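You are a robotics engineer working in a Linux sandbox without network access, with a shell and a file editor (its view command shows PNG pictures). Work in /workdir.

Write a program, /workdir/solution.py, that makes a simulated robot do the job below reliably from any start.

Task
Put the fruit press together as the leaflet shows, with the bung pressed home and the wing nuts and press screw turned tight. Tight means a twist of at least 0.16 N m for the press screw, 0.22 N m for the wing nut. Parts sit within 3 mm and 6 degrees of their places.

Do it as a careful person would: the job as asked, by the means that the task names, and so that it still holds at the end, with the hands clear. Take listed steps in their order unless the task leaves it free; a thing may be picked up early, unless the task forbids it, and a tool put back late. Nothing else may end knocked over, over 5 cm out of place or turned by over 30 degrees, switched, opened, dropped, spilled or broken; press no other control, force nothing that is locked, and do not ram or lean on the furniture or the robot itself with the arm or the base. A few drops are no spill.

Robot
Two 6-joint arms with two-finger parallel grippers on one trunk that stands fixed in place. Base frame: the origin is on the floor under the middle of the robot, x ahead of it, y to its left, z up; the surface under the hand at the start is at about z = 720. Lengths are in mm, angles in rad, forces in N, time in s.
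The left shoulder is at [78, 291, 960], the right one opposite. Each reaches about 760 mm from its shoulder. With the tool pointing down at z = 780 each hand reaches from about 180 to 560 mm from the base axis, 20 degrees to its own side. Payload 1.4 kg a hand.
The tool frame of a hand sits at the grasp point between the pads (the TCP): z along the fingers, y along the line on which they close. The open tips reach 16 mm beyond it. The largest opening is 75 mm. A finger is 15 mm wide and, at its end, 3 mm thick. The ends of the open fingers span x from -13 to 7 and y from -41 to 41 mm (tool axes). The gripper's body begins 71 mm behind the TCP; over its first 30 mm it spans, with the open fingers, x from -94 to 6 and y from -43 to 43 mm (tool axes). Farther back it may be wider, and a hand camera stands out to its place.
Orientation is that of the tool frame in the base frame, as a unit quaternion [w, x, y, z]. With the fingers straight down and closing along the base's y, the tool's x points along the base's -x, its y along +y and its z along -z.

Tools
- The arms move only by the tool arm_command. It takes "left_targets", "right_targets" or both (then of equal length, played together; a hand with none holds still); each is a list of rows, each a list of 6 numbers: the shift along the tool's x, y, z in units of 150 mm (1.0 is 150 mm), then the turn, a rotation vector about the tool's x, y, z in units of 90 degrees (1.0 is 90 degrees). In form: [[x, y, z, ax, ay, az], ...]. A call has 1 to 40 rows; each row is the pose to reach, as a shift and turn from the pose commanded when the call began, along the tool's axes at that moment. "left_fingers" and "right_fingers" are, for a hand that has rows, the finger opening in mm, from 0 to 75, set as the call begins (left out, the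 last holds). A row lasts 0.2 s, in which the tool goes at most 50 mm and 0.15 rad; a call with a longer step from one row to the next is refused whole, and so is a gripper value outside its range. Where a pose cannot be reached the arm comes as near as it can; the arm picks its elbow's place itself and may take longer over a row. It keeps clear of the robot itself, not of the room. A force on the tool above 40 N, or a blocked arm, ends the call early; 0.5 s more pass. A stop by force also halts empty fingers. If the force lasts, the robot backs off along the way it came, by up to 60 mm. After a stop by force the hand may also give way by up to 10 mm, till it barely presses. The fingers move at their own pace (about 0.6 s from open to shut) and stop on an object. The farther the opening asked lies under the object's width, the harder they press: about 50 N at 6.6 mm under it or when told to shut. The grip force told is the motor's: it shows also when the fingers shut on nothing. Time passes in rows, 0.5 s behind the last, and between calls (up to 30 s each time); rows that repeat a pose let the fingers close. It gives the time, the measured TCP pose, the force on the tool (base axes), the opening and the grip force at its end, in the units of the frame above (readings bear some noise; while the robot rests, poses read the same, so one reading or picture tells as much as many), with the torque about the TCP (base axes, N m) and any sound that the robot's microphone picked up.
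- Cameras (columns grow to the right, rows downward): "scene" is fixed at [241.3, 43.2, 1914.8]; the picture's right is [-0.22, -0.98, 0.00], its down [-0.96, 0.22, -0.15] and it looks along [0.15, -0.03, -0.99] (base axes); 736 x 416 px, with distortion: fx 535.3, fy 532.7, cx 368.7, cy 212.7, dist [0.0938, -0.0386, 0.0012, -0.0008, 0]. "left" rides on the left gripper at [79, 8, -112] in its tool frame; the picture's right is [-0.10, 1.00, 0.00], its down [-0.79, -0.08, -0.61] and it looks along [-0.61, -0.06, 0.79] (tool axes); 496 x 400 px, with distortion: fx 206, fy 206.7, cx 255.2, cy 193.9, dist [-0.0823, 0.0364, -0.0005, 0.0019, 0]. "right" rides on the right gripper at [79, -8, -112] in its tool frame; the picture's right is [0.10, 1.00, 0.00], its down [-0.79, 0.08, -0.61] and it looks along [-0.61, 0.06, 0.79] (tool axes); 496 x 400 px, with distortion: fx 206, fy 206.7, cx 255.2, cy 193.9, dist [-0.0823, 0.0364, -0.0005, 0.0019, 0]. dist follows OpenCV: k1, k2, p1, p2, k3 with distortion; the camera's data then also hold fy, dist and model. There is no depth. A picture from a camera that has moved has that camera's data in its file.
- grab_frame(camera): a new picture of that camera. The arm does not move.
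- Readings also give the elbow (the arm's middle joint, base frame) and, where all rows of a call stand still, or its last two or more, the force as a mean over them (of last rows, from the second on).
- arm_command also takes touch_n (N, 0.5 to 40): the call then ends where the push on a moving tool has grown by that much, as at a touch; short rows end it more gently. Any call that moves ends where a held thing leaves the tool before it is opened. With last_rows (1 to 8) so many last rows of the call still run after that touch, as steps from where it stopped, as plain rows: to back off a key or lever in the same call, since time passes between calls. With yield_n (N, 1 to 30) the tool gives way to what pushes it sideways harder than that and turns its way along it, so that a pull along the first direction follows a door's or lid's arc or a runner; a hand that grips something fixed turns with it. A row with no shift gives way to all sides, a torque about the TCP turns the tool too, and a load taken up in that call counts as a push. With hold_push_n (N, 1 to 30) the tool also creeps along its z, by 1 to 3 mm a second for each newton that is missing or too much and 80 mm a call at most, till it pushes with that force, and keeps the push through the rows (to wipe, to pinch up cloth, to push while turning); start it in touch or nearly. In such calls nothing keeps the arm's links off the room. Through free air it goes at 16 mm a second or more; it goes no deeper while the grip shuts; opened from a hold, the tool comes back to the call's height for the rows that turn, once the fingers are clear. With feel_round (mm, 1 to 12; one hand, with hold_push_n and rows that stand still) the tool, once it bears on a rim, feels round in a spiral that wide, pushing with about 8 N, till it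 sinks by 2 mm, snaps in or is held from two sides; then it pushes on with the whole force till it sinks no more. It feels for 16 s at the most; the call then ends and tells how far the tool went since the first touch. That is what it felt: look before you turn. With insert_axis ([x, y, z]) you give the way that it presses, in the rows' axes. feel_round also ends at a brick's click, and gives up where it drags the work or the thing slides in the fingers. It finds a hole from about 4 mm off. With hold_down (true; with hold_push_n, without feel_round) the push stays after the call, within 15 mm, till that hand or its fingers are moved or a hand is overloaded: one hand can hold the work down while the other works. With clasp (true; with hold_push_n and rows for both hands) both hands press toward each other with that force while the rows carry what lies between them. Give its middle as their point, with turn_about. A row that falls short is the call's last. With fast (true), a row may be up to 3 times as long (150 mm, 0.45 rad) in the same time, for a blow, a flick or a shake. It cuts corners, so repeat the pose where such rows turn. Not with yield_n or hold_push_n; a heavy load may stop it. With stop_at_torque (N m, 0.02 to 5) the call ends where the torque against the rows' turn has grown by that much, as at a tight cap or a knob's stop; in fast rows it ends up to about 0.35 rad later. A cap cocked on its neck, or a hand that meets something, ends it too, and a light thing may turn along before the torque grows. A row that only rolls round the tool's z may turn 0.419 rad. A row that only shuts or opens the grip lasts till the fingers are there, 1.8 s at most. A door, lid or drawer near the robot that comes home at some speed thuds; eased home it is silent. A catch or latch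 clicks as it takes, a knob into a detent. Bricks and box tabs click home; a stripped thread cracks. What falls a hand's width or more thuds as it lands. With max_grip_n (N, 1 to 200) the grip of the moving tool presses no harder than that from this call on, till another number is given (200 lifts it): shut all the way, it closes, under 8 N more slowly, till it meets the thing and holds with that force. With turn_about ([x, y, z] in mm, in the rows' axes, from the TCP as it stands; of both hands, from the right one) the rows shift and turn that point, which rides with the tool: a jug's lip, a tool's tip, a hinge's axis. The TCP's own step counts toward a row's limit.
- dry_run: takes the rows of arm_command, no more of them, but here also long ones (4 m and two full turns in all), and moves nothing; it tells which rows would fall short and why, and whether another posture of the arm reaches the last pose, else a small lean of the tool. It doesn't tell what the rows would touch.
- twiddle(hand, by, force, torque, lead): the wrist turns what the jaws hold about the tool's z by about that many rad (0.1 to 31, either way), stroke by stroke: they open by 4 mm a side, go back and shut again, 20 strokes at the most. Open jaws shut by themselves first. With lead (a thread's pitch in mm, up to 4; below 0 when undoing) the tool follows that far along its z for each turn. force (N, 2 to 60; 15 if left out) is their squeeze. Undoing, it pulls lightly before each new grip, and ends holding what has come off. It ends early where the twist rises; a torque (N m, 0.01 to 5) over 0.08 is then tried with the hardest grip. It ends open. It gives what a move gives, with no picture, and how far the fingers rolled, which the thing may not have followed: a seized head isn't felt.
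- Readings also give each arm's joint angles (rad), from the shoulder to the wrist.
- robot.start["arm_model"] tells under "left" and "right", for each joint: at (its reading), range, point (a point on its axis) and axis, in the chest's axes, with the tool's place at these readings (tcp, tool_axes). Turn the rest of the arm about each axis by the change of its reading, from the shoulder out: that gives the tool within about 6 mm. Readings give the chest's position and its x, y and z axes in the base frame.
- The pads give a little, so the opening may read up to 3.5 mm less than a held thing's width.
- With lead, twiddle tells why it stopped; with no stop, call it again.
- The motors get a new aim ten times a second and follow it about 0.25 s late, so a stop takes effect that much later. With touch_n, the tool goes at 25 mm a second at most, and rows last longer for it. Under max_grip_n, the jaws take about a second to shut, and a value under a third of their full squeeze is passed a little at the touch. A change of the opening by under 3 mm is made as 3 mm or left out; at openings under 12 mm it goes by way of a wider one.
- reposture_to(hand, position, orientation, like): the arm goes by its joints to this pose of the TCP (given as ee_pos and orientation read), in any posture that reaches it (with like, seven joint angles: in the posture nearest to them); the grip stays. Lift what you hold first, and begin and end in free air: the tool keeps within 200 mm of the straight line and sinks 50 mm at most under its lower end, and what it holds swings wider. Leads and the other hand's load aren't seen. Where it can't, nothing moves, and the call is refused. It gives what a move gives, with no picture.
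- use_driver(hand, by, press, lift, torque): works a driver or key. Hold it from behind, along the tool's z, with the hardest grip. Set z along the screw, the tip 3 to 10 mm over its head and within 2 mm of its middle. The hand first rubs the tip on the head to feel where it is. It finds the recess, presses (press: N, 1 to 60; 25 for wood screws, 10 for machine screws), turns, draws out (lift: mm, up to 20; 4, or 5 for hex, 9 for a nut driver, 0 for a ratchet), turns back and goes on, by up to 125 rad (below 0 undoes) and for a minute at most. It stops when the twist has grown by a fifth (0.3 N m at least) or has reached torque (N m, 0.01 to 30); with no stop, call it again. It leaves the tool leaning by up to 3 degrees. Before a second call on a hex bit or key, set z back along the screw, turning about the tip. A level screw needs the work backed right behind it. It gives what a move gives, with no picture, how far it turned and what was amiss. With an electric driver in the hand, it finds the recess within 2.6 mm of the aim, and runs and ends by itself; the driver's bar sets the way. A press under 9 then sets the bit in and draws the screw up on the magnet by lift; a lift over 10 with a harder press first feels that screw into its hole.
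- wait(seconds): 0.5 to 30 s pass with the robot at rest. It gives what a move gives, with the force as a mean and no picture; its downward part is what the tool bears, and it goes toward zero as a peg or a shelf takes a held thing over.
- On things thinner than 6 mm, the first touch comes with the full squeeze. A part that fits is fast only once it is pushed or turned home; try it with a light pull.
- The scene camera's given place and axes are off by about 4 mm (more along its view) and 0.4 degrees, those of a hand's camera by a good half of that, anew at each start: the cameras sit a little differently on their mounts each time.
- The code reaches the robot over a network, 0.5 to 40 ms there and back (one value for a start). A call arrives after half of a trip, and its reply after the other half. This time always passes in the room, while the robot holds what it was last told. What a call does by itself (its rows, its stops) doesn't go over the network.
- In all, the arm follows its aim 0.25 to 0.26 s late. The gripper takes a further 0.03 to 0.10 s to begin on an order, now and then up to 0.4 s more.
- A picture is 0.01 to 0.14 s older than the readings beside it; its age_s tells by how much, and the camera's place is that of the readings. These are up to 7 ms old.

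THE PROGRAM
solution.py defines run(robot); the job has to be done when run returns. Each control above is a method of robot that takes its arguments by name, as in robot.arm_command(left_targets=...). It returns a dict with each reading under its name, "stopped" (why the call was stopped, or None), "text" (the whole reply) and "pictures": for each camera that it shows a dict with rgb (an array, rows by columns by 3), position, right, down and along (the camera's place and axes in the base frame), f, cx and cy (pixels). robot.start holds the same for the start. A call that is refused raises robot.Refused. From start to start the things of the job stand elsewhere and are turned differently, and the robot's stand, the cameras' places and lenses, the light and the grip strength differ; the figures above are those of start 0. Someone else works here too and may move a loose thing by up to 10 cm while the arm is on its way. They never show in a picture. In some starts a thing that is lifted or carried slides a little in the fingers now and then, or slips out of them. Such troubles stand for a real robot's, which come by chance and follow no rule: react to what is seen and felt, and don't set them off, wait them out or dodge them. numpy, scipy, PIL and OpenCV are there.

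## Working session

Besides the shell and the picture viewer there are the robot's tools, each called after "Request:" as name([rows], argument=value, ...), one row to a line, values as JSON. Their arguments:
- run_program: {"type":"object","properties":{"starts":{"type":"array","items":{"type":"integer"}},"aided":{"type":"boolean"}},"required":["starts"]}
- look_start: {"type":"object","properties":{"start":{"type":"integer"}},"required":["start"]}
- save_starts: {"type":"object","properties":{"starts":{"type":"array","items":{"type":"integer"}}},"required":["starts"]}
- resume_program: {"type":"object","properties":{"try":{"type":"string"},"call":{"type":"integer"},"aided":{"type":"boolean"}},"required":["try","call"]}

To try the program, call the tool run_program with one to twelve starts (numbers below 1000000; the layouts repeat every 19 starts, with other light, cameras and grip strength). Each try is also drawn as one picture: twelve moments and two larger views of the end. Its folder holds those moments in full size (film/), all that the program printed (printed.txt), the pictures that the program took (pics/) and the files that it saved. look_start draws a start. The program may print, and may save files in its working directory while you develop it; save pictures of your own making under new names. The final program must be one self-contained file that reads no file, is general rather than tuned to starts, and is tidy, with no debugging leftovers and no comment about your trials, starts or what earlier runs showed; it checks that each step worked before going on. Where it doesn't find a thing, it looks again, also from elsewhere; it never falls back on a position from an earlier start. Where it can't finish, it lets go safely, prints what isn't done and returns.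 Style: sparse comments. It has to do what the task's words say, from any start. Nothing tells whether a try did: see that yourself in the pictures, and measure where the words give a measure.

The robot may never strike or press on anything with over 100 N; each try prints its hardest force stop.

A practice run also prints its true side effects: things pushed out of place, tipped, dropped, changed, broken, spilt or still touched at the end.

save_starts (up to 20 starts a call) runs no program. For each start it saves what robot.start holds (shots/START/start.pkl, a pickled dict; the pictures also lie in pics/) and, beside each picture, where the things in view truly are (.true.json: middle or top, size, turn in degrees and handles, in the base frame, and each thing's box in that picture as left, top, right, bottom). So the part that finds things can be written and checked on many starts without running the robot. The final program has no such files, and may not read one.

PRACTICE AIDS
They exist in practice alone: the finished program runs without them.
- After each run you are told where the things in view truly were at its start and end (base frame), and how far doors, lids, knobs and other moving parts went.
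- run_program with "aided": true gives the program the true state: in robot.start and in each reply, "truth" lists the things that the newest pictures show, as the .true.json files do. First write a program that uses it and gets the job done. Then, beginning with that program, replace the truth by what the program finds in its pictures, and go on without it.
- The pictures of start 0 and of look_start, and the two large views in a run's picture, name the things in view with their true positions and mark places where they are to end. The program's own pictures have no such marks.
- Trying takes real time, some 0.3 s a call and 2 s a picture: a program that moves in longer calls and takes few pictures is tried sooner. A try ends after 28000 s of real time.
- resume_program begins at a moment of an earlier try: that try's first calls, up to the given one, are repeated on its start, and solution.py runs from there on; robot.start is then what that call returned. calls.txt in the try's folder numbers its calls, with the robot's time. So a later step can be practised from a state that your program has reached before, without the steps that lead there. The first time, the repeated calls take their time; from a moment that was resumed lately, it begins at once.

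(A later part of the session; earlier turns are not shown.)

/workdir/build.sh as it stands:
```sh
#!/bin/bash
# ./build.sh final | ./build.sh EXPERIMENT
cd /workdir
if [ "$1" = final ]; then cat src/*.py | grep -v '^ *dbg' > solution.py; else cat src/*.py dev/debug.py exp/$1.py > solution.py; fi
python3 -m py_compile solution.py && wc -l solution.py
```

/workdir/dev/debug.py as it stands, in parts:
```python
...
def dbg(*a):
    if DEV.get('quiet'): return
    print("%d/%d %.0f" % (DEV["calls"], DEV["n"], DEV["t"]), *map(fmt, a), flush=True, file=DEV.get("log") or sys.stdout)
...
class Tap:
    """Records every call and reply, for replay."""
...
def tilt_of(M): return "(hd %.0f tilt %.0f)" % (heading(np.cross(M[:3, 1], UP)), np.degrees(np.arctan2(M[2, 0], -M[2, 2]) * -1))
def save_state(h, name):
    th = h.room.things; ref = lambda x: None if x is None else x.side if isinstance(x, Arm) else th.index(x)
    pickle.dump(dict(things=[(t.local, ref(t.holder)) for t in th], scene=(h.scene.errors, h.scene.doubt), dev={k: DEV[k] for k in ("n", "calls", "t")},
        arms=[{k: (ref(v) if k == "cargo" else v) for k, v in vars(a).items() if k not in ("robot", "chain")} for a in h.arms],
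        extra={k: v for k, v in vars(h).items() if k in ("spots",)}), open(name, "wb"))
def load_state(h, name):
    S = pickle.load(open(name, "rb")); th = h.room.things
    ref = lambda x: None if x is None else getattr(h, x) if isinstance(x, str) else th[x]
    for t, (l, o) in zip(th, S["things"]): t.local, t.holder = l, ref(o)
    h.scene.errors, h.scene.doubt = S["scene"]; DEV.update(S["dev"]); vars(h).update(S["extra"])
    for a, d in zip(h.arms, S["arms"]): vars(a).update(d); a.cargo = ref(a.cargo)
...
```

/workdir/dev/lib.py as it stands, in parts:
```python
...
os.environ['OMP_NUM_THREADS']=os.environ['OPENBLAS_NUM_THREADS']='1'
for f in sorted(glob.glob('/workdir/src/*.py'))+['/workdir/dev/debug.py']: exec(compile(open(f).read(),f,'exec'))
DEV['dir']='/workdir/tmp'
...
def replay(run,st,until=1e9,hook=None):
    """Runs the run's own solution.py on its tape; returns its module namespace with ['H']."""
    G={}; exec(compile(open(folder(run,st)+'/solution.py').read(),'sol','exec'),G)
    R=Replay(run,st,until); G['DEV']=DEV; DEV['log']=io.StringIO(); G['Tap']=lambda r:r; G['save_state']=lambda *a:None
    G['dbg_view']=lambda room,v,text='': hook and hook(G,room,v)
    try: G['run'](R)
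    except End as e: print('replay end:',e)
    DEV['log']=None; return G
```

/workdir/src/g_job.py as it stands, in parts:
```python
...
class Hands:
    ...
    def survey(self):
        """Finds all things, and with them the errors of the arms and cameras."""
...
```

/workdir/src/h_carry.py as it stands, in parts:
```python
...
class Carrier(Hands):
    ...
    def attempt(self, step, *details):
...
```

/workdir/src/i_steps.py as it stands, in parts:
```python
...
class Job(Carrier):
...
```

Request:
run_program(starts=[2,12])

```text
start 2: the program ran to its end; ended at 433 s after 255 calls; force stops 0; side effects: cider stave is still touched; picture: runs/021_start2/film.png
truly, at the start (base frame, mm): strainer disc middle [354.0, 331.0, 730.0], turned -166.0 degrees; basket cage middle [514.0, 386.0, 756.0], turned -174.0 degrees; stave middle [496.0, -132.0, 773.0], turned 0.0 degrees; stave middle [496.0, -174.0, 773.0], turned 0.0 degrees; stave middle [496.0, -216.0, 773.0], turned 0.0 degrees; stave middle [496.0, -258.0, 773.0], turned 0.0 degrees; stave middle [540.0, -132.0, 773.0], turned 0.0 degrees; stave middle [540.0, -174.0, 773.0], turned 0.0 degrees; stave middle [540.0, -216.0, 773.0], turned 0.0 degrees; stave middle [540.0, -258.0, 773.0], turned 0.0 degrees; stave middle [584.0, -132.0, 773.0], turned 0.0 degrees; stave middle [584.0, -174.0, 773.0], turned 0.0 degrees; stave middle [584.0, -216.0, 773.0], turned 0.0 degrees; stave middle [584.0, -258.0, 773.0], turned 0.0 degrees; press ram middle [403.0, 135.0, 764.0], turned 87.0 degrees; cross beam middle [283.0, 48.0, 733.0], turned -88.0 degrees
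truly, at the end (base frame, mm): strainer disc middle [494.0, 60.0, 756.0], turned 75.0 degrees; basket cage middle [495.0, 61.0, 782.0], turned -90.0 degrees; stave middle [441.0, 46.0, 795.0], turned 15.0 degrees; stave middle [510.0, 115.0, 795.0], turned -105.0 degrees; stave middle [496.0, -216.0, 773.0], turned 0.0 degrees; stave middle [496.0, -258.0, 773.0], turned 0.0 degrees; stave middle [540.0, -132.0, 773.0], turned 0.0 degrees; stave middle [514.0, 108.0, 889.0], turned -106.0 degrees; stave middle [540.0, -216.0, 773.0], turned 0.0 degrees; stave middle [540.0, -258.0, 773.0], turned 0.0 degrees; stave middle [456.0, 21.0, 795.0], turned 45.0 degrees; stave middle [535.0, 100.0, 795.0], turned 45.0 degrees; stave middle [549.0, 75.0, 795.0], turned 15.0 degrees; stave middle [584.0, -258.0, 773.0], turned 0.0 degrees; press ram middle [403.0, 135.0, 764.0], turned 87.0 degrees; cross beam middle [283.0, 48.0, 733.0], turned -88.0 degrees
no way to carry the stave

start 12: the program ran to its end; ended at 736 s after 481 calls; force stops 0; side effects: none; picture: runs/021_start12/film.png
truly, at the start (base frame, mm): strainer disc middle [381.0, 402.0, 730.0], turned -38.0 degrees; basket cage middle [547.0, 223.0, 756.0], turned -113.0 degrees; stave middle [496.0, -182.0, 773.0], turned 0.0 degrees; stave middle [496.0, -224.0, 773.0], turned 0.0 degrees; stave middle [496.0, -266.0, 773.0], turned 0.0 degrees; stave middle [496.0, -308.0, 773.0], turned 0.0 degrees; stave middle [540.0, -182.0, 773.0], turned 0.0 degrees; stave middle [540.0, -224.0, 773.0], turned 0.0 degrees; stave middle [540.0, -266.0, 773.0], turned 0.0 degrees; stave middle [540.0, -308.0, 773.0], turned 0.0 degrees; stave middle [584.0, -182.0, 773.0], turned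 0.0 degrees; stave middle [584.0, -224.0, 773.0], turned 0.0 degrees; stave middle [584.0, -266.0, 773.0], turned 0.0 degrees; stave middle [584.0, -308.0, 773.0], turned 0.0 degrees; press ram middle [371.0, 226.0, 764.0], turned 84.0 degrees; cross beam middle [388.0, 15.0, 733.0], turned -83.0 degrees
truly, at the end (base frame, mm): strainer disc middle [495.0, 11.0, 756.0], turned -40.0 degrees; basket cage middle [495.0, 10.0, 782.0], turned -90.0 degrees; stave middle [510.0, 64.0, 795.0], turned -105.0 degrees; stave middle [481.0, -44.0, 795.0], turned -105.0 degrees; stave middle [441.0, 24.0, 795.0], turned -15.0 degrees; stave middle [481.0, 64.0, 795.0], turned 105.0 degrees; stave middle [549.0, -5.0, 795.0], turned -15.0 degrees; stave middle [509.0, -44.0, 795.0], turned -75.0 degrees; stave middle [534.0, -30.0, 795.0], turned -47.0 degrees; stave middle [455.0, 49.0, 795.0], turned -45.0 degrees; stave middle [535.0, 50.0, 795.0], turned 45.0 degrees; stave middle [549.0, 24.0, 795.0], turned 15.0 degrees; stave middle [455.0, -30.0, 795.0], turned 45.0 degrees; stave middle [441.0, -4.0, 795.0], turned 15.0 degrees; press ram middle [496.0, 13.0, 810.0], turned 82.0 degrees; cross beam middle [388.0, 15.0, 733.0], turned -83.0 degrees
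no way to carry the cross beam
```

```bash
cd /workdir; W=175 ./L 21 2 'SAVE cage' | grep -v '  try' | cut -d' ' -f1,3- | tail -75
```

```text
176/45   lower 6.85 [ 0.28 -0.36 -7.03] [-0.4  1.1  0.4]
177/45   lower -2 [-0.23 -0.58 -2.68] [-2.3  0.2  1.7]
181/46   camera [-2.35 -1.7  -5.04] [-0.39  0.47 -0.13] 76.93 96.58 basket cage[487.3 59.5 746.4 yaw 89.7 slant 0.0]
181/46 PLACED stave[501.1 113.3 746.7 yaw -105.1 slant 0.4] [ 0.08 -0.    0.6  -0.06  0.44 -0.02] 0.19 9
181/46 PLACED stave[501.1 113.1 759.0 yaw -105.0 slant 0.8] [ 0.31  0.02 12.91 -0.09  0.8   0.03] 0.60 13
181/46 FAILED the stave is not seated
181/46 SLOT 74.71
181/46 plan stave 5.66 carries 1 right tilts (hd 90 tilt 65) (hd -15 tilt 65) width 10 to [502.0 113.5 754.4 yaw -105.3 slant 0.0]
183/47   camera [-0.28 -3.84 -0.91] [0.   0.11 0.03] 97.83 113.43 rack[533.7 -195.9 720.4 yaw 0.5 slant 0.0]
183/47   spot stave[533.5 -174.9 724.4 yaw 0.5 slant 0.0] 0.00 0 0.00
185/48   camera [-1.45 -2.61 -1.53] [-0.13  0.09  0.07] 154.55 158.76 rack[533.1 -195.9 720.5 yaw 0.2 slant 0.0]
185/48   spot stave[533.1 -174.9 724.5 yaw -0.1 slant 0.2] 0.67 18 0.01
186/48   at grasp [-0.06 -0.76 -0.76]
187/48   gap 9.00 10
190/49   camera [-0.99 -1.41 -3.21] [0.04 0.39 0.07] 12.53 53.68 basket cage[488.0 59.3 746.6 yaw 89.5 slant 0.0]
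190/49   in hand [ 0.01 -0.26 -0.04 -0.27 -0.18 -0.75] 0.65 0.73 29
192/50   camera [-1.37 -2.92 -1.84] [-0.37 -0.04 -0.14] 43.33 54.53 basket cage[487.6 59.4 746.6 yaw 89.4 slant 0.0]
192/50   in hand [-0.23  0.15 -0.32 -0.06  0.05 -0.65] 0.66 0.67 27
192/50   off [ 0.03 10.02 -4.38]
197/51   camera [-0.87 -2.68 -2.07] [-0.43  0.1  -0.04] 55.78 55.78 basket cage[487.6 59.7 746.6 yaw 89.2 slant 0.0]
197/51   in hand [ 0.33  0.13  0.13 -0.3   0.52 -0.34] 0.71 0.64 27
197/51   off [-0.42  9.73 -4.49]
202/52   camera [-0.68 -3.31 -2.46] [-0.25  0.02 -0.16] 71.99 70.45 basket cage[487.3 59.7 746.6 yaw 89.2 slant 0.0]
202/52   in hand [-0.15 -0.23 -0.32 -0.12  1.18 -0.31] 0.62 0.61 27
202/52   off [ 0.27  9.73 -4.38]
206/52   settled [-1.35 10.83 -4.31]
206/52 FAILED the stave went astray
207/52 SLOT 74.23
207/52 plan stave 5.17 carries 1 right tilts (hd -18 tilt 66) (hd -17 tilt 67) width 11.00 to [502.5 113.6 754.6 yaw -105.8 slant 0.0]
208/52   weigh stave 1.12 short [ 0.1  -0.39 -1.05 -0.81 -0.17  0.17] sag [ 0.03  0.62 -0.13 -0.69 -0.69  0.69]
209/53   camera [-4.56 -3.9  -1.8 ] [ 0.12  0.08 -0.23] 23.95 50.74 basket cage[487.2 59.1 746.6 yaw 89.0 slant 0.0]
209/53   in hand [ 0.86 -0.05  0.4  -0.07  1.78  0.07] 0.70 0.74 29
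211/54   camera [-2.21 -1.06 -4.46] [-0.35  0.33  0.33] 41.86 55.56 basket cage[488.1 59.9 746.7 yaw 88.6 slant 0.0]
211/54   in hand [ 0.11  0.14 -0.08 -0.1   1.38  0.03] 0.63 0.75 29
211/54   off [ 6.52  9.32 -3.01]
216/55   camera [-0.63 -0.84 -2.77] [-0.17  0.19  0.14] 65.20 70.02 basket cage[488.7 60.3 746.8 yaw 88.7 slant 0.0]
216/55   in hand [ 0.01 -0.17 -0.01 -0.1   0.24 -0.17] 0.66 0.74 29
216/55   off [ 5.01  8.68 -3.08]
221/56   camera [-1.65 -0.1  -3.44] [-0.38  0.24  0.06] 52.21 65.47 basket cage[489.1 60.4 746.9 yaw 88.6 slant 0.0]
221/56   in hand [-0.05 -0.1  -0.07  0.07 -0.3  -0.39] 0.65 0.78 29
221/56   off [ 2.76  9.33 -2.79]
225/56   settled [ 2.76  5.6  -2.82]
226/56   lower 60.82 [ -1.14   5.9  -73.32] [-2.8 -3.3  5.5]
227/56   wiggle [  1.12   9.19 -72.75] [-2.9 -6.6  3.9]
228/56   wiggle [  0.32   8.46 -72.74] [-3.3 -4.   4.2]
229/56   wiggle [  0.2    9.39 -72.55] [-3.7 -5.7  4. ]
230/56   wiggle [  0.77  10.05 -71.55] [-4.  -5.9  2.8]
231/56   wiggle [  0.08   9.2  -71.92] [-3.9 -5.8  3.1]
232/56   wiggle [ -0.34   9.69 -70.83] [-4.  -6.8  4.3]
233/56   wiggle [ -0.22   9.27 -72.39] [-4.  -5.8  3.4]
234/56   wiggle [ -0.53   8.97 -72.15] [-2.3 -3.4  4.8]
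234/56 FAILED the stave doesn't go in
235/56 SLOT 73.62
235/56 plan stave 5.13 carries 1 right tilts (hd -19 tilt 70) (hd -18 tilt 70) width 11.00 to [504.9 114.2 754.9 yaw -106.4 slant 0.0]
236/56   weigh stave 1.61 short [ 0.04 -0.66 -0.59 -1.75  0.48 -0.27] sag [-0.29  0.45  0.05 -0.69 -0.63  0.65]
237/57   camera [-4.46 -3.93 -1.8 ] [ 0.73  0.06 -0.24] 15.38 40.82 basket cage[489.0 59.7 746.9 yaw 88.5 slant 0.0]
237/57   in hand [ 1.97  0.31  0.71  0.08 13.36 -0.18] 0.52 0.79 29
238/57   weigh stave 0.80 short [-0.57  0.25 -0.26 -1.66 -2.17  1.35] sag [-0.26  0.21 -0.13 -0.69 -0.42  0.5 ]
239/58   camera [-2.52  0.57 -3.49] [-0.36  0.33  0.17] 26.25 49.65 basket cage[489.6 60.6 747.0 yaw 88.7 slant 0.0]
239/58   in hand [-0.33  0.07  0.   -0.33 -0.43  0.31] 0.73 0.76 29
239/58   off [5.69 8.31 0.33]
244/59   camera [-5.19 -2.99 -3.89] [-0.2   0.29 -0.34] 25.19 49.79 basket cage[489.3 60.5 747.0 yaw 88.8 slant 0.0]
244/59   in hand [-0.   -0.12 -0.1   0.    0.4   0.07] 0.63 0.67 29
244/59   off [4.17 8.53 0.58]
249/60   camera [-5.44 -3.37 -3.7 ] [-0.1   0.09 -0.17] 48.92 42.08 basket cage[489.4 60.3 747.0 yaw 88.7 slant 0.0]
249/60   in hand [-0.02 -0.25 -0.08  0.45 -0.32 -0.04] 0.73 0.69 29
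249/60   off [3.64 8.16 0.26]
253/60   settled [ 2.46  7.34 -0.62]
253/60 FAILED the stave went astray
254/60 SLOT 73.71
254/60 FAILED no way to carry the stave
255/60 SLOT 73.71
255/60 FAILED no way to carry the stave
255/60 SLOT 73.71
255/60 FAILED no way to carry the stave
```

```bash
cd /workdir; W=175 ./L 21 12 'SAVE cage' | grep -E 'SLOT|FAILED|plan|wiggle|PLACED|STOP|SOUND|weigh press|weigh cross' | cut -d' ' -f1,3- | head -90
```

```text
81/25 SLOT 45.03
81/25 plan stave 3.10 carries 1 right tilts (hd -0 tilt 40) (hd 45 tilt 40) width 20 to [532.8 54.2 754.2 yaw 45.0 slant 0.0]
106/30 PLACED stave[532.6 53.9 746.1 yaw 45.1 slant 0.7] [ 0.04 -0.35 -0.08  0.26  0.61 -0.08] 0.53 36
106/30 PLACED stave[532.6 53.9 751.3 yaw 45.1 slant 0.3] [ 0.04 -0.36  5.15  0.22  0.15 -0.03] 0.54 34
107/30 SLOT -135.12
107/30 plan stave 2.96 carries 1 right tilts (hd 0 tilt 30) (hd 45 tilt 30) width 20 to [453.5 -25.6 754.1 yaw 44.9 slant 0.0]
135/36 PLACED stave[453.3 -25.5 745.7 yaw 44.7 slant 0.4] [ 0.05  0.18 -0.4   0.1   0.4   0.01] 0.68 37
135/36 PLACED stave[453.2 -25.5 751.0 yaw 44.7 slant 0.2] [ 0.06  0.22  4.86  0.15 -0.06 -0.04] 0.56 34
136/36 SLOT 14.93
136/36 plan stave 4.10 carries 1 right tilts (hd 0 tilt 40) (hd 15 tilt 40) width 20 to [547.3 28.5 754.1 yaw 14.9 slant 0.0]
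160/41   wiggle [  2.82   1.21 -60.21] [-1.3 -0.7  1.2]
163/41   wiggle [  2.3   -1.48 -15.06] [ 0.5 -0.3 -0.4]
168/42 PLACED stave[547.7 27.7 746.6 yaw 14.9 slant 0.3] [ 0.01 -0.68  0.49 -0.14  0.24  0.04] 0.60 36
168/42 PLACED stave[547.7 27.8 750.3 yaw 14.9 slant 0.3] [ 0.01 -0.62  4.23 -0.05 -0.29  0.03] 0.60 35
169/42 SLOT -165.54
169/42 plan stave 3.79 carries 1 right tilts (hd -0 tilt 35) (hd 14 tilt 35) width 20 to [439.5 0.1 746.1 yaw 14.5 slant 0.0]
192/47 PLACED stave[439.2 0.4 746.0 yaw 14.5 slant 0.4] [ 0.01  0.39 -0.16  0.32  0.29  0.04] 0.58 37
192/47 PLACED stave[439.2 -0.1 829.3 yaw 14.5 slant 0.7] [-0.12 -0.05 83.19 -0.28 -0.66 -0.03] 0.26 45
193/47 SLOT 74.67
193/47 plan stave 4.59 carries 1 right tilts (hd 90 tilt 55) (hd -15 tilt 55) width 10 to [508.1 68.4 754.0 yaw -105.3 slant 0.0]
218/53 PLACED stave[507.9 68.4 746.8 yaw -105.6 slant 0.4] [ 0.18  0.03  0.85  0.09  0.38 -0.17] 0.54 25
218/53 PLACED stave[507.8 67.9 787.8 yaw -105.3 slant 0.1] [ 0.69  0.03 41.84  0.04  0.04  0.14] 0.29 21
219/53 SLOT -105.40
219/53 plan stave 3.78 carries 1 right tilts (hd 90 tilt 25) (hd -15 tilt 25) width 10 to [478.4 -39.7 754.0 yaw -105.4 slant 0.0]
241/58 PLACED stave[478.1 -40.2 746.3 yaw -105.2 slant 0.5] [ 0.38  0.04  0.29 -0.45 -0.24  0.23] 0.61 30
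241/58 PLACED stave[478.1 -40.4 751.3 yaw -105.1 slant 0.3] [ 0.53  0.05  5.25 -0.29 -0.15  0.34] 0.58 30
242/58 SLOT -15.57
242/58 plan stave 4.06 carries 1 right tilts (hd 0 tilt 45) (hd -16 tilt 45) width 20 to [547.5 -0.9 753.9 yaw -15.6 slant 0.0]
265/63 PLACED stave[547.9 0.2 745.7 yaw -15.5 slant 0.6] [-0.08  0.43 -0.19 -0.32  0.54 -0.09] 0.65 36
265/63 PLACED stave[547.9 0.2 751.1 yaw -15.4 slant 0.4] [-0.02  0.37  5.24 -0.29  0.26 -0.01] 0.48 35
266/63 SLOT 164.62
266/63 plan stave 3.94 carries 1 right tilts (hd 90 tilt 20) (hd 75 tilt 20) width 10 to [439.9 29.6 754.0 yaw -15.4 slant 0.0]
292/68 PLACED stave[439.6 29.2 746.1 yaw -15.3 slant 0.5] [-0.09 -0.01 -0.01 -0.28 -0.43 -0.  ] 0.52 23
292/68 PLACED stave[439.6 29.2 751.1 yaw -15.1 slant 0.2] [-0.09 -0.01  5.04  0.03 -0.16  0.18] 0.24 24
293/68 SLOT 104.88
293/68 plan stave 4.80 carries 1 right tilts (hd -0 tilt 60) (hd 105 tilt 60) width 20 to [479.1 68.8 754.2 yaw 104.9 slant 0.0]
317/73 PLACED stave[479.5 68.6 746.8 yaw 104.6 slant 0.3] [-0.07 -0.37  0.53 -0.21 -0.16 -0.11] 0.55 32
317/73 PLACED stave[479.5 68.7 751.0 yaw 104.7 slant 0.3] [-0.05 -0.37  4.8  -0.21 -0.14 -0.07] 0.40 32
318/73 SLOT -75.35
318/73 plan stave 6.16 carries 2 right tilts (hd 0 tilt 65) (hd 0 tilt 65) width 20 to [494.8 -177.0 724.7 yaw 0.1 slant 0.0]
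338/78 PLACED stave[493.4 -178.4 724.6 yaw -0.5 slant 0.4] [ 0.02 -0.   -0.15 -0.09  0.36  0.12] 0.86 33
338/78 PLACED stave[493.4 -178.2 754.1 yaw -0.6 slant 0.3] [ 0.07  0.16 29.4   0.09  0.29  0.1 ] 0.55 38
339/78 plan stave 3.75 carries 1 right tilts (hd 89 tilt 35) (hd 15 tilt 35) width 10 to [507.2 -39.9 754.3 yaw -75.4 slant 0.0]
362/83 PLACED stave[507.2 -40.5 746.3 yaw -75.3 slant 0.7] [ 0.37  0.   -0.03 -0.39 -0.52  0.03] 0.55 32
362/83 PLACED stave[507.0 -39.9 796.1 yaw -75.3 slant 0.5] [-0.3   0.01 49.77  0.05  0.52 -0.  ] 0.39 39
363/83 SLOT -45.43
363/83 plan stave 5.89 carries 2 right tilts (hd -0 tilt 20) (hd -0 tilt 20) width 20 to [494.5 -177.9 724.8 yaw -0.3 slant 0.0]
384/88 PLACED stave[493.6 -179.0 725.1 yaw 0.2 slant 0.3] [-0.   -0.31  0.1  -0.06 -0.34  0.08] 0.72 37
384/88 PLACED stave[493.5 -179.0 731.3 yaw -0.0 slant 0.4] [-0.07 -0.31  6.34 -0.06 -0.35 -0.13] 0.69 37
385/88 plan stave 3.46 carries 1 right tilts (hd 90 tilt 30) (hd 45 tilt 30) width 10 to [532.4 -25.6 754.3 yaw -45.4 slant 0.0]
406/92   wiggle [ 1.18 -1.01 -2.37] [-0.6 -0.5  1. ]
410/93 PLACED stave[532.8 -25.7 745.7 yaw -45.2 slant 0.1] [ 0.17 -0.07 -0.56  0.05 -0.03  0.09] 0.55 31
410/93 PLACED stave[533.1 -26.0 757.4 yaw -45.2 slant 0.7] [ 0.64  0.   11.12  0.32 -0.62  0.02] 0.46 33
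411/93 SLOT 134.69
411/93 plan stave 5.65 carries 2 right tilts (hd 1 tilt 20) (hd 1 tilt 20) width 20 to [493.5 -179.0 725.0 yaw 0.6 slant 0.0]
432/98 PLACED stave[493.5 -179.0 724.9 yaw 0.1 slant 0.2] [ 0.01 -0.51 -0.26 -0.17 -0.09  0.09] 0.70 37
432/98 PLACED stave[493.4 -178.8 731.4 yaw -0.0 slant 0.3] [-0.06 -0.39  6.23  0.04 -0.26 -0.09] 0.69 37
433/98 plan stave 3.56 carries 1 right tilts (hd 90 tilt 25) (hd 45 tilt 25) width 10 to [453.8 53.7 754.3 yaw -45.3 slant 0.0]
456/103 PLACED stave[454.0 53.5 746.0 yaw -45.3 slant 0.2] [ 0.07 -0.01 -0.34 -0.14 -0.2  -0.03] 0.50 24
456/103 PLACED stave[454.1 53.5 752.9 yaw -45.4 slant 0.2] [ 0.14  0.03  6.58 -0.23 -0.01 -0.11] 0.38 24
457/103 plan press ram 2.00 carries 1 left tilts (hd -57 tilt 25) (hd -60 tilt 25) width 29.60 to [493.2 14.5 766.2 yaw 0.0 slant 0.0]
468/106   weigh press ram 0.99 short [-0.01  0.   -0.4   0.32 -0.18  0.15] sag [-0.11 -0.1   0.1  -0.04 -0.01 -0.05]
480/108 PLACED press ram[494.0 15.3 765.1 yaw 0.0 slant 0.5] [ 0.75  0.74 -1.13 -0.54  0.07 -0.  ] 0.61 55
480/108 PLACED press ram[493.1 14.7 806.0 yaw 0.0 slant 0.7] [-0.15  0.14 39.77 -0.06  0.69  0.  ] 0.32 64
481/108 FAILED no way to carry the cross beam
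481/108 FAILED no way to carry the cross beam
481/108 FAILED no way to carry the cross beam
481/108 FAILED no way to carry the cross beam
481/108 FAILED no way to carry the cross beam
481/108 FAILED no way to carry the cross beam
481/108 FAILED no way to carry the cross beam
```

```bash
cd /workdir; sed -i "s/G\['save_state'\]=lambda \*a:None/G['save_state']=lambda h,*a:G.update(H=h)/" dev/lib.py
cat > dev/mk.py <<'E'
# mk.py RUN START CALL -> tmp/sRUN_START_CALL.pkl (state of the program when that call has returned)
from lib import *
run,st,call=sys.argv[1:4]
G=replay(run,st,int(call)); G2=G
save=G['pickle']; src=open('/workdir/dev/debug.py').read()
exec(src[src.index('def save_state'):src.index('def load_state')],G)
G['save_state'](G['H'],f'/workdir/tmp/s{run}_{st}_{call}.pkl'); print(G['fmt'](G['H']))
E
cd dev; time python3 mk.py 21 12 481
```

```text
no way to carry the cross beam
base[493.2 14.5 720.2 yaw 0.0 slant 0.0] rack[538.3 -241.1 721.2 yaw -0.1 slant 0.0] basket cage[493.3 14.4 746.4 yaw 89.7 slant 0.0] cross beam[386.7 19.4 720.1 yaw 97.3 slant 0.0] press ram[493.2 14.5 766.2 yaw 0.0 slant 0.0] strainer disc[493.2 14.5 746.2 yaw 0.0 slant 0.0] block[388.1 -316.0 719.3 yaw -0.1 slant 0.0] bung[736.2 -230.2 729.1 yaw -135.7 slant 90.0] leaflet[698.8 148.9 720.0 yaw 4.7 slant 0.0] wing nut[363.3 -408.1 728.6 yaw -176.6 slant 90.0] wing nut[726.0 -105.0 728.3 yaw -102.8 slant 90.0] press screw[388.1 -316.0 723.3 yaw 89.9 slant 0.0]
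  left [ 1.54  9.64  3.4   0.17 -0.48  0.37  0.14  0.02  0.37 -2.01  2.05  1.46  0.07 -2.76 -0.    0.02 -0.02]
  right [-5.44  5.41  0.01 -0.03 -0.79  0.22  0.11  0.02 -0.78  1.1   1.36 -0.37 -0.84 -2.6  -0.15 -0.1  -0.06]
real	0m50.886s
user	0m50.326s
sys	0m0.808s
```

View /workdir/runs/021_start12/film.png

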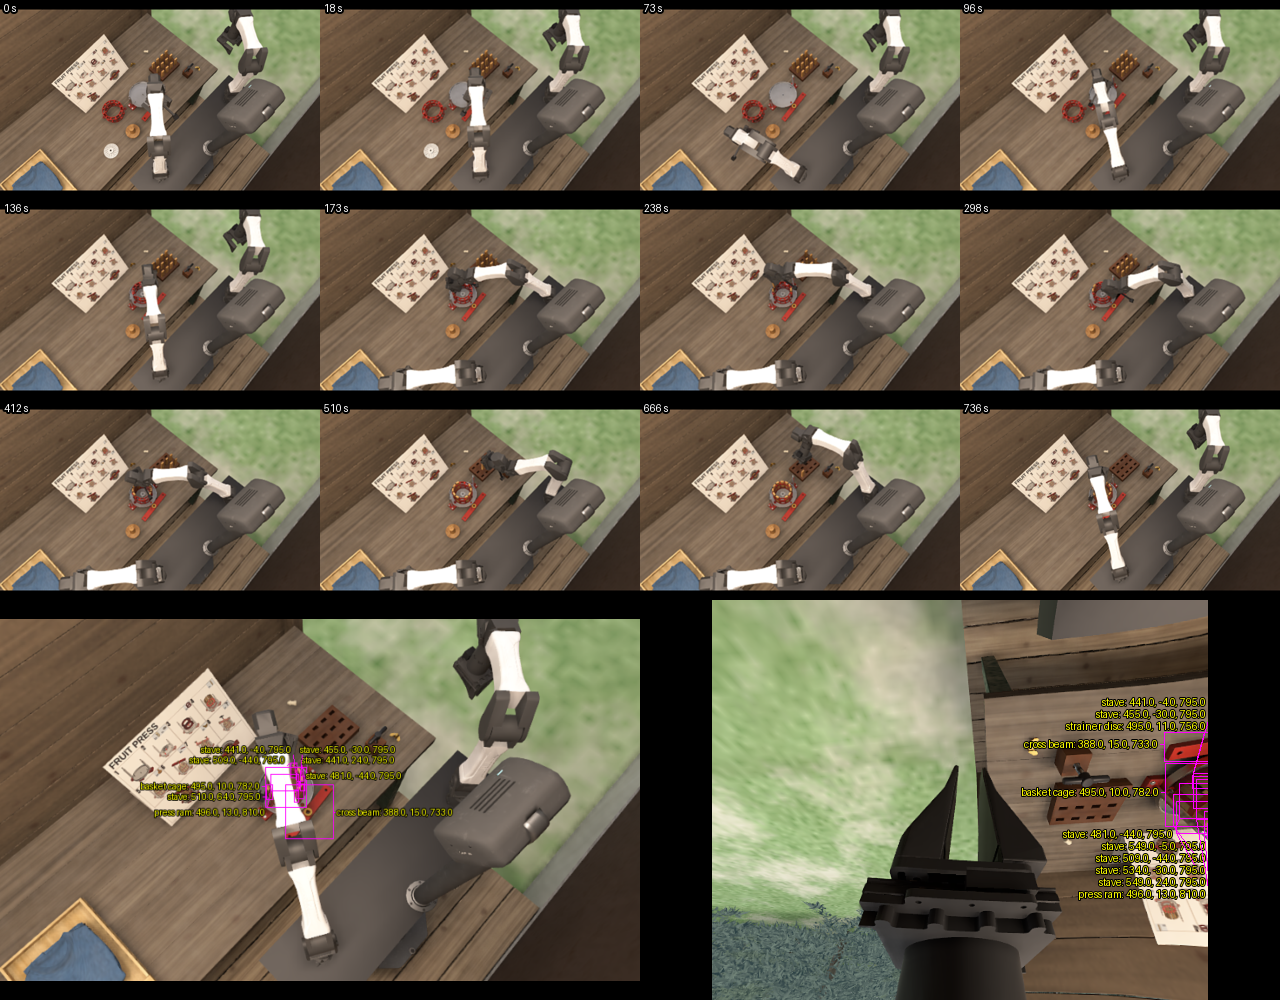

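```bash
cd /workdir; cat > exp/e2.py <<'E'

def run(robot):
    h=Job(Tap(robot)); h.survey(); save_state(h,'survey.pkl')
    for step in (h.fit_strainer,h.fit_cage,h.fit_ram,h.fit_beam):
        try: h.attempt(step); dbg('SAVE',step.__name__); save_state(h,step.__name__[4:]+'.pkl')
        except Failed as e: print(step.__name__,e); break
E
./build.sh e2; ls runs/*/survey.pkl
```

```text
1953 solution.py
runs/015_start2/survey.pkl
runs/016_start2/survey.pkl
runs/017_start2/survey.pkl
runs/019_start12/survey.pkl
runs/019_start2/survey.pkl
runs/021_start12/survey.pkl
runs/021_start2/survey.pkl
```

Request:
run_program(starts=[0,1,3,4,5,6])

```text
start 0: the program ran to its end; ended at 182 s after 113 calls; force stops 0; side effects: none; picture: runs/022_start0/film.png
truly, at the start (base frame, mm): strainer disc middle [441.0, 482.0, 730.0], turned 161.0 degrees; basket cage middle [520.0, 337.0, 756.0], turned -175.0 degrees; stave middle [496.0, -82.0, 773.0], turned 0.0 degrees; stave middle [496.0, -124.0, 773.0], turned 0.0 degrees; stave middle [496.0, -166.0, 773.0], turned 0.0 degrees; stave middle [496.0, -208.0, 773.0], turned 0.0 degrees; stave middle [540.0, -82.0, 773.0], turned 0.0 degrees; stave middle [540.0, -124.0, 773.0], turned 0.0 degrees; stave middle [540.0, -166.0, 773.0], turned 0.0 degrees; stave middle [540.0, -208.0, 773.0], turned 0.0 degrees; stave middle [584.0, -82.0, 773.0], turned 0.0 degrees; stave middle [584.0, -124.0, 773.0], turned 0.0 degrees; stave middle [584.0, -166.0, 773.0], turned 0.0 degrees; stave middle [584.0, -208.0, 773.0], turned 0.0 degrees; press ram middle [365.0, 327.0, 764.0], turned 0.0 degrees; cross beam middle [363.0, 99.0, 733.0], turned -90.0 degrees
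truly, at the end (base frame, mm): strainer disc middle [496.0, 110.0, 756.0], turned 156.0 degrees; basket cage middle [495.0, 109.0, 782.0], turned -90.0 degrees; stave middle [496.0, -82.0, 773.0], turned 0.0 degrees; stave middle [496.0, -124.0, 773.0], turned 0.0 degrees; stave middle [496.0, -166.0, 773.0], turned 0.0 degrees; stave middle [496.0, -208.0, 773.0], turned 0.0 degrees; stave middle [540.0, -82.0, 773.0], turned 0.0 degrees; stave middle [540.0, -124.0, 773.0], turned 0.0 degrees; stave middle [540.0, -166.0, 773.0], turned 0.0 degrees; stave middle [540.0, -208.0, 773.0], turned 0.0 degrees; stave middle [584.0, -82.0, 773.0], turned 0.0 degrees; stave middle [584.0, -124.0, 773.0], turned 0.0 degrees; stave middle [584.0, -166.0, 773.0], turned 0.0 degrees; stave middle [584.0, -208.0, 773.0], turned 0.0 degrees; press ram middle [496.0, 109.0, 810.0], turned 3.0 degrees; cross beam middle [495.0, 109.0, 887.0], turned -90.0 degrees

start 1: the program ran to its end; ended at 196 s after 119 calls; force stops 0; side effects: none; picture: runs/022_start1/film.png
truly, at the start (base frame, mm): strainer disc middle [347.0, 308.0, 730.0], turned 49.0 degrees; basket cage middle [499.0, 201.0, 756.0], turned -90.0 degrees; stave middle [496.0, -232.0, 773.0], turned 0.0 degrees; stave middle [496.0, -274.0, 773.0], turned 0.0 degrees; stave middle [496.0, -316.0, 773.0], turned 0.0 degrees; stave middle [496.0, -358.0, 773.0], turned 0.0 degrees; stave middle [540.0, -232.0, 773.0], turned 0.0 degrees; stave middle [540.0, -274.0, 773.0], turned 0.0 degrees; stave middle [540.0, -316.0, 773.0], turned 0.0 degrees; stave middle [540.0, -358.0, 773.0], turned 0.0 degrees; stave middle [584.0, -232.0, 773.0], turned 0.0 degrees; stave middle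 [584.0, -274.0, 773.0], turned 0.0 degrees; stave middle [584.0, -316.0, 773.0], turned 0.0 degrees; stave middle [584.0, -358.0, 773.0], turned 0.0 degrees; press ram middle [335.0, 114.0, 764.0], turned -90.0 degrees; cross beam middle [409.0, -171.0, 733.0], turned -65.0 degrees
truly, at the end (base frame, mm): strainer disc middle [496.0, -40.0, 756.0], turned 51.0 degrees; basket cage middle [495.0, -40.0, 782.0], turned -90.0 degrees; stave middle [496.0, -232.0, 773.0], turned 0.0 degrees; stave middle [496.0, -274.0, 773.0], turned 0.0 degrees; stave middle [496.0, -316.0, 773.0], turned 0.0 degrees; stave middle [496.0, -358.0, 773.0], turned 0.0 degrees; stave middle [540.0, -232.0, 773.0], turned 0.0 degrees; stave middle [540.0, -274.0, 773.0], turned 0.0 degrees; stave middle [540.0, -316.0, 773.0], turned 0.0 degrees; stave middle [540.0, -358.0, 773.0], turned 0.0 degrees; stave middle [584.0, -232.0, 773.0], turned 0.0 degrees; stave middle [584.0, -274.0, 773.0], turned 0.0 degrees; stave middle [584.0, -316.0, 773.0], turned 0.0 degrees; stave middle [584.0, -358.0, 773.0], turned 0.0 degrees; press ram middle [495.0, -42.0, 810.0], turned -88.0 degrees; cross beam middle [494.0, -41.0, 887.0], turned 90.0 degrees

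start 3: the program ran to its end; ended at 281 s after 153 calls; force stops 0; side effects: none; picture: runs/022_start3/film.png
truly, at the start (base frame, mm): strainer disc middle [330.0, 464.0, 730.0], turned 4.0 degrees; basket cage middle [523.0, 385.0, 756.0], turned -17.0 degrees; stave middle [496.0, -82.0, 773.0], turned 0.0 degrees; stave middle [496.0, -124.0, 773.0], turned 0.0 degrees; stave middle [496.0, -166.0, 773.0], turned 0.0 degrees; stave middle [496.0, -208.0, 773.0], turned 0.0 degrees; stave middle [540.0, -82.0, 773.0], turned 0.0 degrees; stave middle [540.0, -124.0, 773.0], turned 0.0 degrees; stave middle [540.0, -166.0, 773.0], turned 0.0 degrees; stave middle [540.0, -208.0, 773.0], turned 0.0 degrees; stave middle [584.0, -82.0, 773.0], turned 0.0 degrees; stave middle [584.0, -124.0, 773.0], turned 0.0 degrees; stave middle [584.0, -166.0, 773.0], turned 0.0 degrees; stave middle [584.0, -208.0, 773.0], turned 0.0 degrees; press ram middle [356.0, 288.0, 764.0], turned -97.0 degrees; cross beam middle [311.0, 62.0, 733.0], turned 83.0 degrees
truly, at the end (base frame, mm): strainer disc middle [495.0, 110.0, 756.0], turned 3.0 degrees; basket cage middle [495.0, 109.0, 782.0], turned -2.0 degrees; stave middle [496.0, -82.0, 773.0], turned 0.0 degrees; stave middle [496.0, -124.0, 773.0], turned 0.0 degrees; stave middle [496.0, -166.0, 773.0], turned 0.0 degrees; stave middle [496.0, -208.0, 773.0], turned 0.0 degrees; stave middle [540.0, -82.0, 773.0], turned 0.0 degrees; stave middle [540.0, -124.0, 773.0], turned 0.0 degrees; stave middle [540.0, -166.0, 773.0], turned 0.0 degrees; stave middle [540.0, -208.0, 773.0], turned 0.0 degrees; stave middle [584.0, -82.0, 773.0], turned 0.0 degrees; stave middle [584.0,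 -124.0, 773.0], turned 0.0 degrees; stave middle [584.0, -166.0, 773.0], turned 0.0 degrees; stave middle [584.0, -208.0, 773.0], turned 0.0 degrees; press ram middle [494.0, 108.0, 810.0], turned -100.0 degrees; cross beam middle [495.0, 110.0, 887.0], turned 90.0 degrees

start 4: the program ran to its end; ended at 198 s after 122 calls; force stops 0; side effects: none; picture: runs/022_start4/film.png
truly, at the start (base frame, mm): strainer disc middle [349.0, 371.0, 730.0], turned -91.0 degrees; basket cage middle [533.0, 215.0, 756.0], turned 143.0 degrees; stave middle [496.0, -182.0, 773.0], turned 0.0 degrees; stave middle [496.0, -224.0, 773.0], turned 0.0 degrees; stave middle [496.0, -266.0, 773.0], turned 0.0 degrees; stave middle [496.0, -308.0, 773.0], turned 0.0 degrees; stave middle [540.0, -182.0, 773.0], turned 0.0 degrees; stave middle [540.0, -224.0, 773.0], turned 0.0 degrees; stave middle [540.0, -266.0, 773.0], turned 0.0 degrees; stave middle [540.0, -308.0, 773.0], turned 0.0 degrees; stave middle [584.0, -182.0, 773.0], turned 0.0 degrees; stave middle [584.0, -224.0, 773.0], turned 0.0 degrees; stave middle [584.0, -266.0, 773.0], turned 0.0 degrees; stave middle [584.0, -308.0, 773.0], turned 0.0 degrees; press ram middle [346.0, 218.0, 764.0], turned -96.0 degrees; cross beam middle [343.0, 1.0, 733.0], turned -74.0 degrees
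truly, at the end (base frame, mm): strainer disc middle [496.0, 10.0, 756.0], turned -94.0 degrees; basket cage middle [495.0, 10.0, 782.0], turned 90.0 degrees; stave middle [496.0, -182.0, 773.0], turned 0.0 degrees; stave middle [496.0, -224.0, 773.0], turned 0.0 degrees; stave middle [496.0, -266.0, 773.0], turned 0.0 degrees; stave middle [496.0, -308.0, 773.0], turned 0.0 degrees; stave middle [540.0, -182.0, 773.0], turned 0.0 degrees; stave middle [540.0, -266.0, 773.0], turned 0.0 degrees; stave middle [540.0, -308.0, 773.0], turned 0.0 degrees; stave middle [584.0, -182.0, 773.0], turned 0.0 degrees; stave middle [584.0, -224.0, 773.0], turned 0.0 degrees; stave middle [584.0, -266.0, 773.0], turned 0.0 degrees; stave middle [584.0, -308.0, 773.0], turned 0.0 degrees; press ram middle [494.0, 11.0, 810.0], turned -95.0 degrees; cross beam middle [495.0, 10.0, 887.0], turned -90.0 degrees; wing nut middle [339.0, -382.0, 728.0], turned 2.0 degrees

start 5: the program ran to its end; ended at 166 s after 108 calls; force stops 0; side effects: none; picture: runs/022_start5/film.png
truly, at the start (base frame, mm): strainer disc middle [430.0, 418.0, 730.0], turned -109.0 degrees; basket cage middle [547.0, 212.0, 756.0], turned -69.0 degrees; stave middle [496.0, -182.0, 773.0], turned 0.0 degrees; stave middle [496.0, -224.0, 773.0], turned 0.0 degrees; stave middle [496.0, -266.0, 773.0], turned 0.0 degrees; stave middle [496.0, -308.0, 773.0], turned 0.0 degrees; stave middle [540.0, -182.0, 773.0], turned 0.0 degrees; stave middle [540.0, -224.0, 773.0], turned 0.0 degrees; stave middle [540.0, -266.0, 773.0], turned 0.0 degrees; stave middle [540.0, -308.0, 773.0], turned 0.0 degrees; stave middle [584.0, -182.0, 773.0], turned 0.0 degrees; stave middle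 [584.0, -224.0, 773.0], turned 0.0 degrees; stave middle [584.0, -266.0, 773.0], turned 0.0 degrees; stave middle [584.0, -308.0, 773.0], turned 0.0 degrees; press ram middle [373.0, 242.0, 764.0], turned 11.0 degrees; cross beam middle [382.0, 51.0, 733.0], turned -112.0 degrees
truly, at the end (base frame, mm): strainer disc middle [495.0, 11.0, 756.0], turned -104.0 degrees; basket cage middle [495.0, 11.0, 782.0], turned -90.0 degrees; stave middle [496.0, -182.0, 773.0], turned 0.0 degrees; stave middle [496.0, -224.0, 773.0], turned 0.0 degrees; stave middle [496.0, -266.0, 773.0], turned 0.0 degrees; stave middle [496.0, -308.0, 773.0], turned 0.0 degrees; stave middle [540.0, -182.0, 773.0], turned 0.0 degrees; stave middle [540.0, -224.0, 773.0], turned 0.0 degrees; stave middle [540.0, -266.0, 773.0], turned 0.0 degrees; stave middle [540.0, -308.0, 773.0], turned 0.0 degrees; stave middle [584.0, -182.0, 773.0], turned 0.0 degrees; stave middle [584.0, -224.0, 773.0], turned 0.0 degrees; stave middle [584.0, -266.0, 773.0], turned 0.0 degrees; stave middle [584.0, -308.0, 773.0], turned 0.0 degrees; press ram middle [495.0, 11.0, 810.0], turned 8.0 degrees; cross beam middle [382.0, 51.0, 733.0], turned -112.0 degrees
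fit_beam no way to carry the cross beam

start 6: the program ran to its end; ended at 301 s after 152 calls; force stops 0; side effects: cider beam is still touched; picture: runs/022_start6/film.png
truly, at the start (base frame, mm): strainer disc middle [378.0, 423.0, 730.0], turned 137.0 degrees; basket cage middle [536.0, 230.0, 756.0], turned 7.0 degrees; stave middle [496.0, -182.0, 773.0], turned 0.0 degrees; stave middle [496.0, -224.0, 773.0], turned 0.0 degrees; stave middle [496.0, -266.0, 773.0], turned 0.0 degrees; stave middle [496.0, -308.0, 773.0], turned 0.0 degrees; stave middle [540.0, -182.0, 773.0], turned 0.0 degrees; stave middle [540.0, -224.0, 773.0], turned 0.0 degrees; stave middle [540.0, -266.0, 773.0], turned 0.0 degrees; stave middle [540.0, -308.0, 773.0], turned 0.0 degrees; stave middle [584.0, -182.0, 773.0], turned 0.0 degrees; stave middle [584.0, -224.0, 773.0], turned 0.0 degrees; stave middle [584.0, -266.0, 773.0], turned 0.0 degrees; stave middle [584.0, -308.0, 773.0], turned 0.0 degrees; press ram middle [372.0, 222.0, 764.0], turned -110.0 degrees; cross beam middle [322.0, -2.0, 733.0], turned -76.0 degrees
truly, at the end (base frame, mm): strainer disc middle [495.0, 10.0, 756.0], turned 141.0 degrees; basket cage middle [495.0, 10.0, 782.0], turned -90.0 degrees; stave middle [496.0, -182.0, 773.0], turned 0.0 degrees; stave middle [496.0, -224.0, 773.0], turned 0.0 degrees; stave middle [496.0, -266.0, 773.0], turned 0.0 degrees; stave middle [496.0, -308.0, 773.0], turned 0.0 degrees; stave middle [540.0, -182.0, 773.0], turned 0.0 degrees; stave middle [540.0, -224.0, 773.0], turned 0.0 degrees; stave middle [584.0, -182.0, 773.0], turned 0.0 degrees; stave middle [584.0, -224.0, 773.0], turned 0.0 degrees; stave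 middle [584.0, -266.0, 773.0], turned 0.0 degrees; stave middle [584.0, -308.0, 773.0], turned 0.0 degrees; press ram middle [495.0, 10.0, 810.0], turned -116.0 degrees; cross beam middle [493.0, 19.0, 921.0], turned -90.0 degrees; wing nut middle [335.0, -158.0, 728.0], turned -90.0 degrees; wing nut middle [411.0, -181.0, 728.0], turned 4.0 degrees
fit_beam no way to carry the cross beam
```

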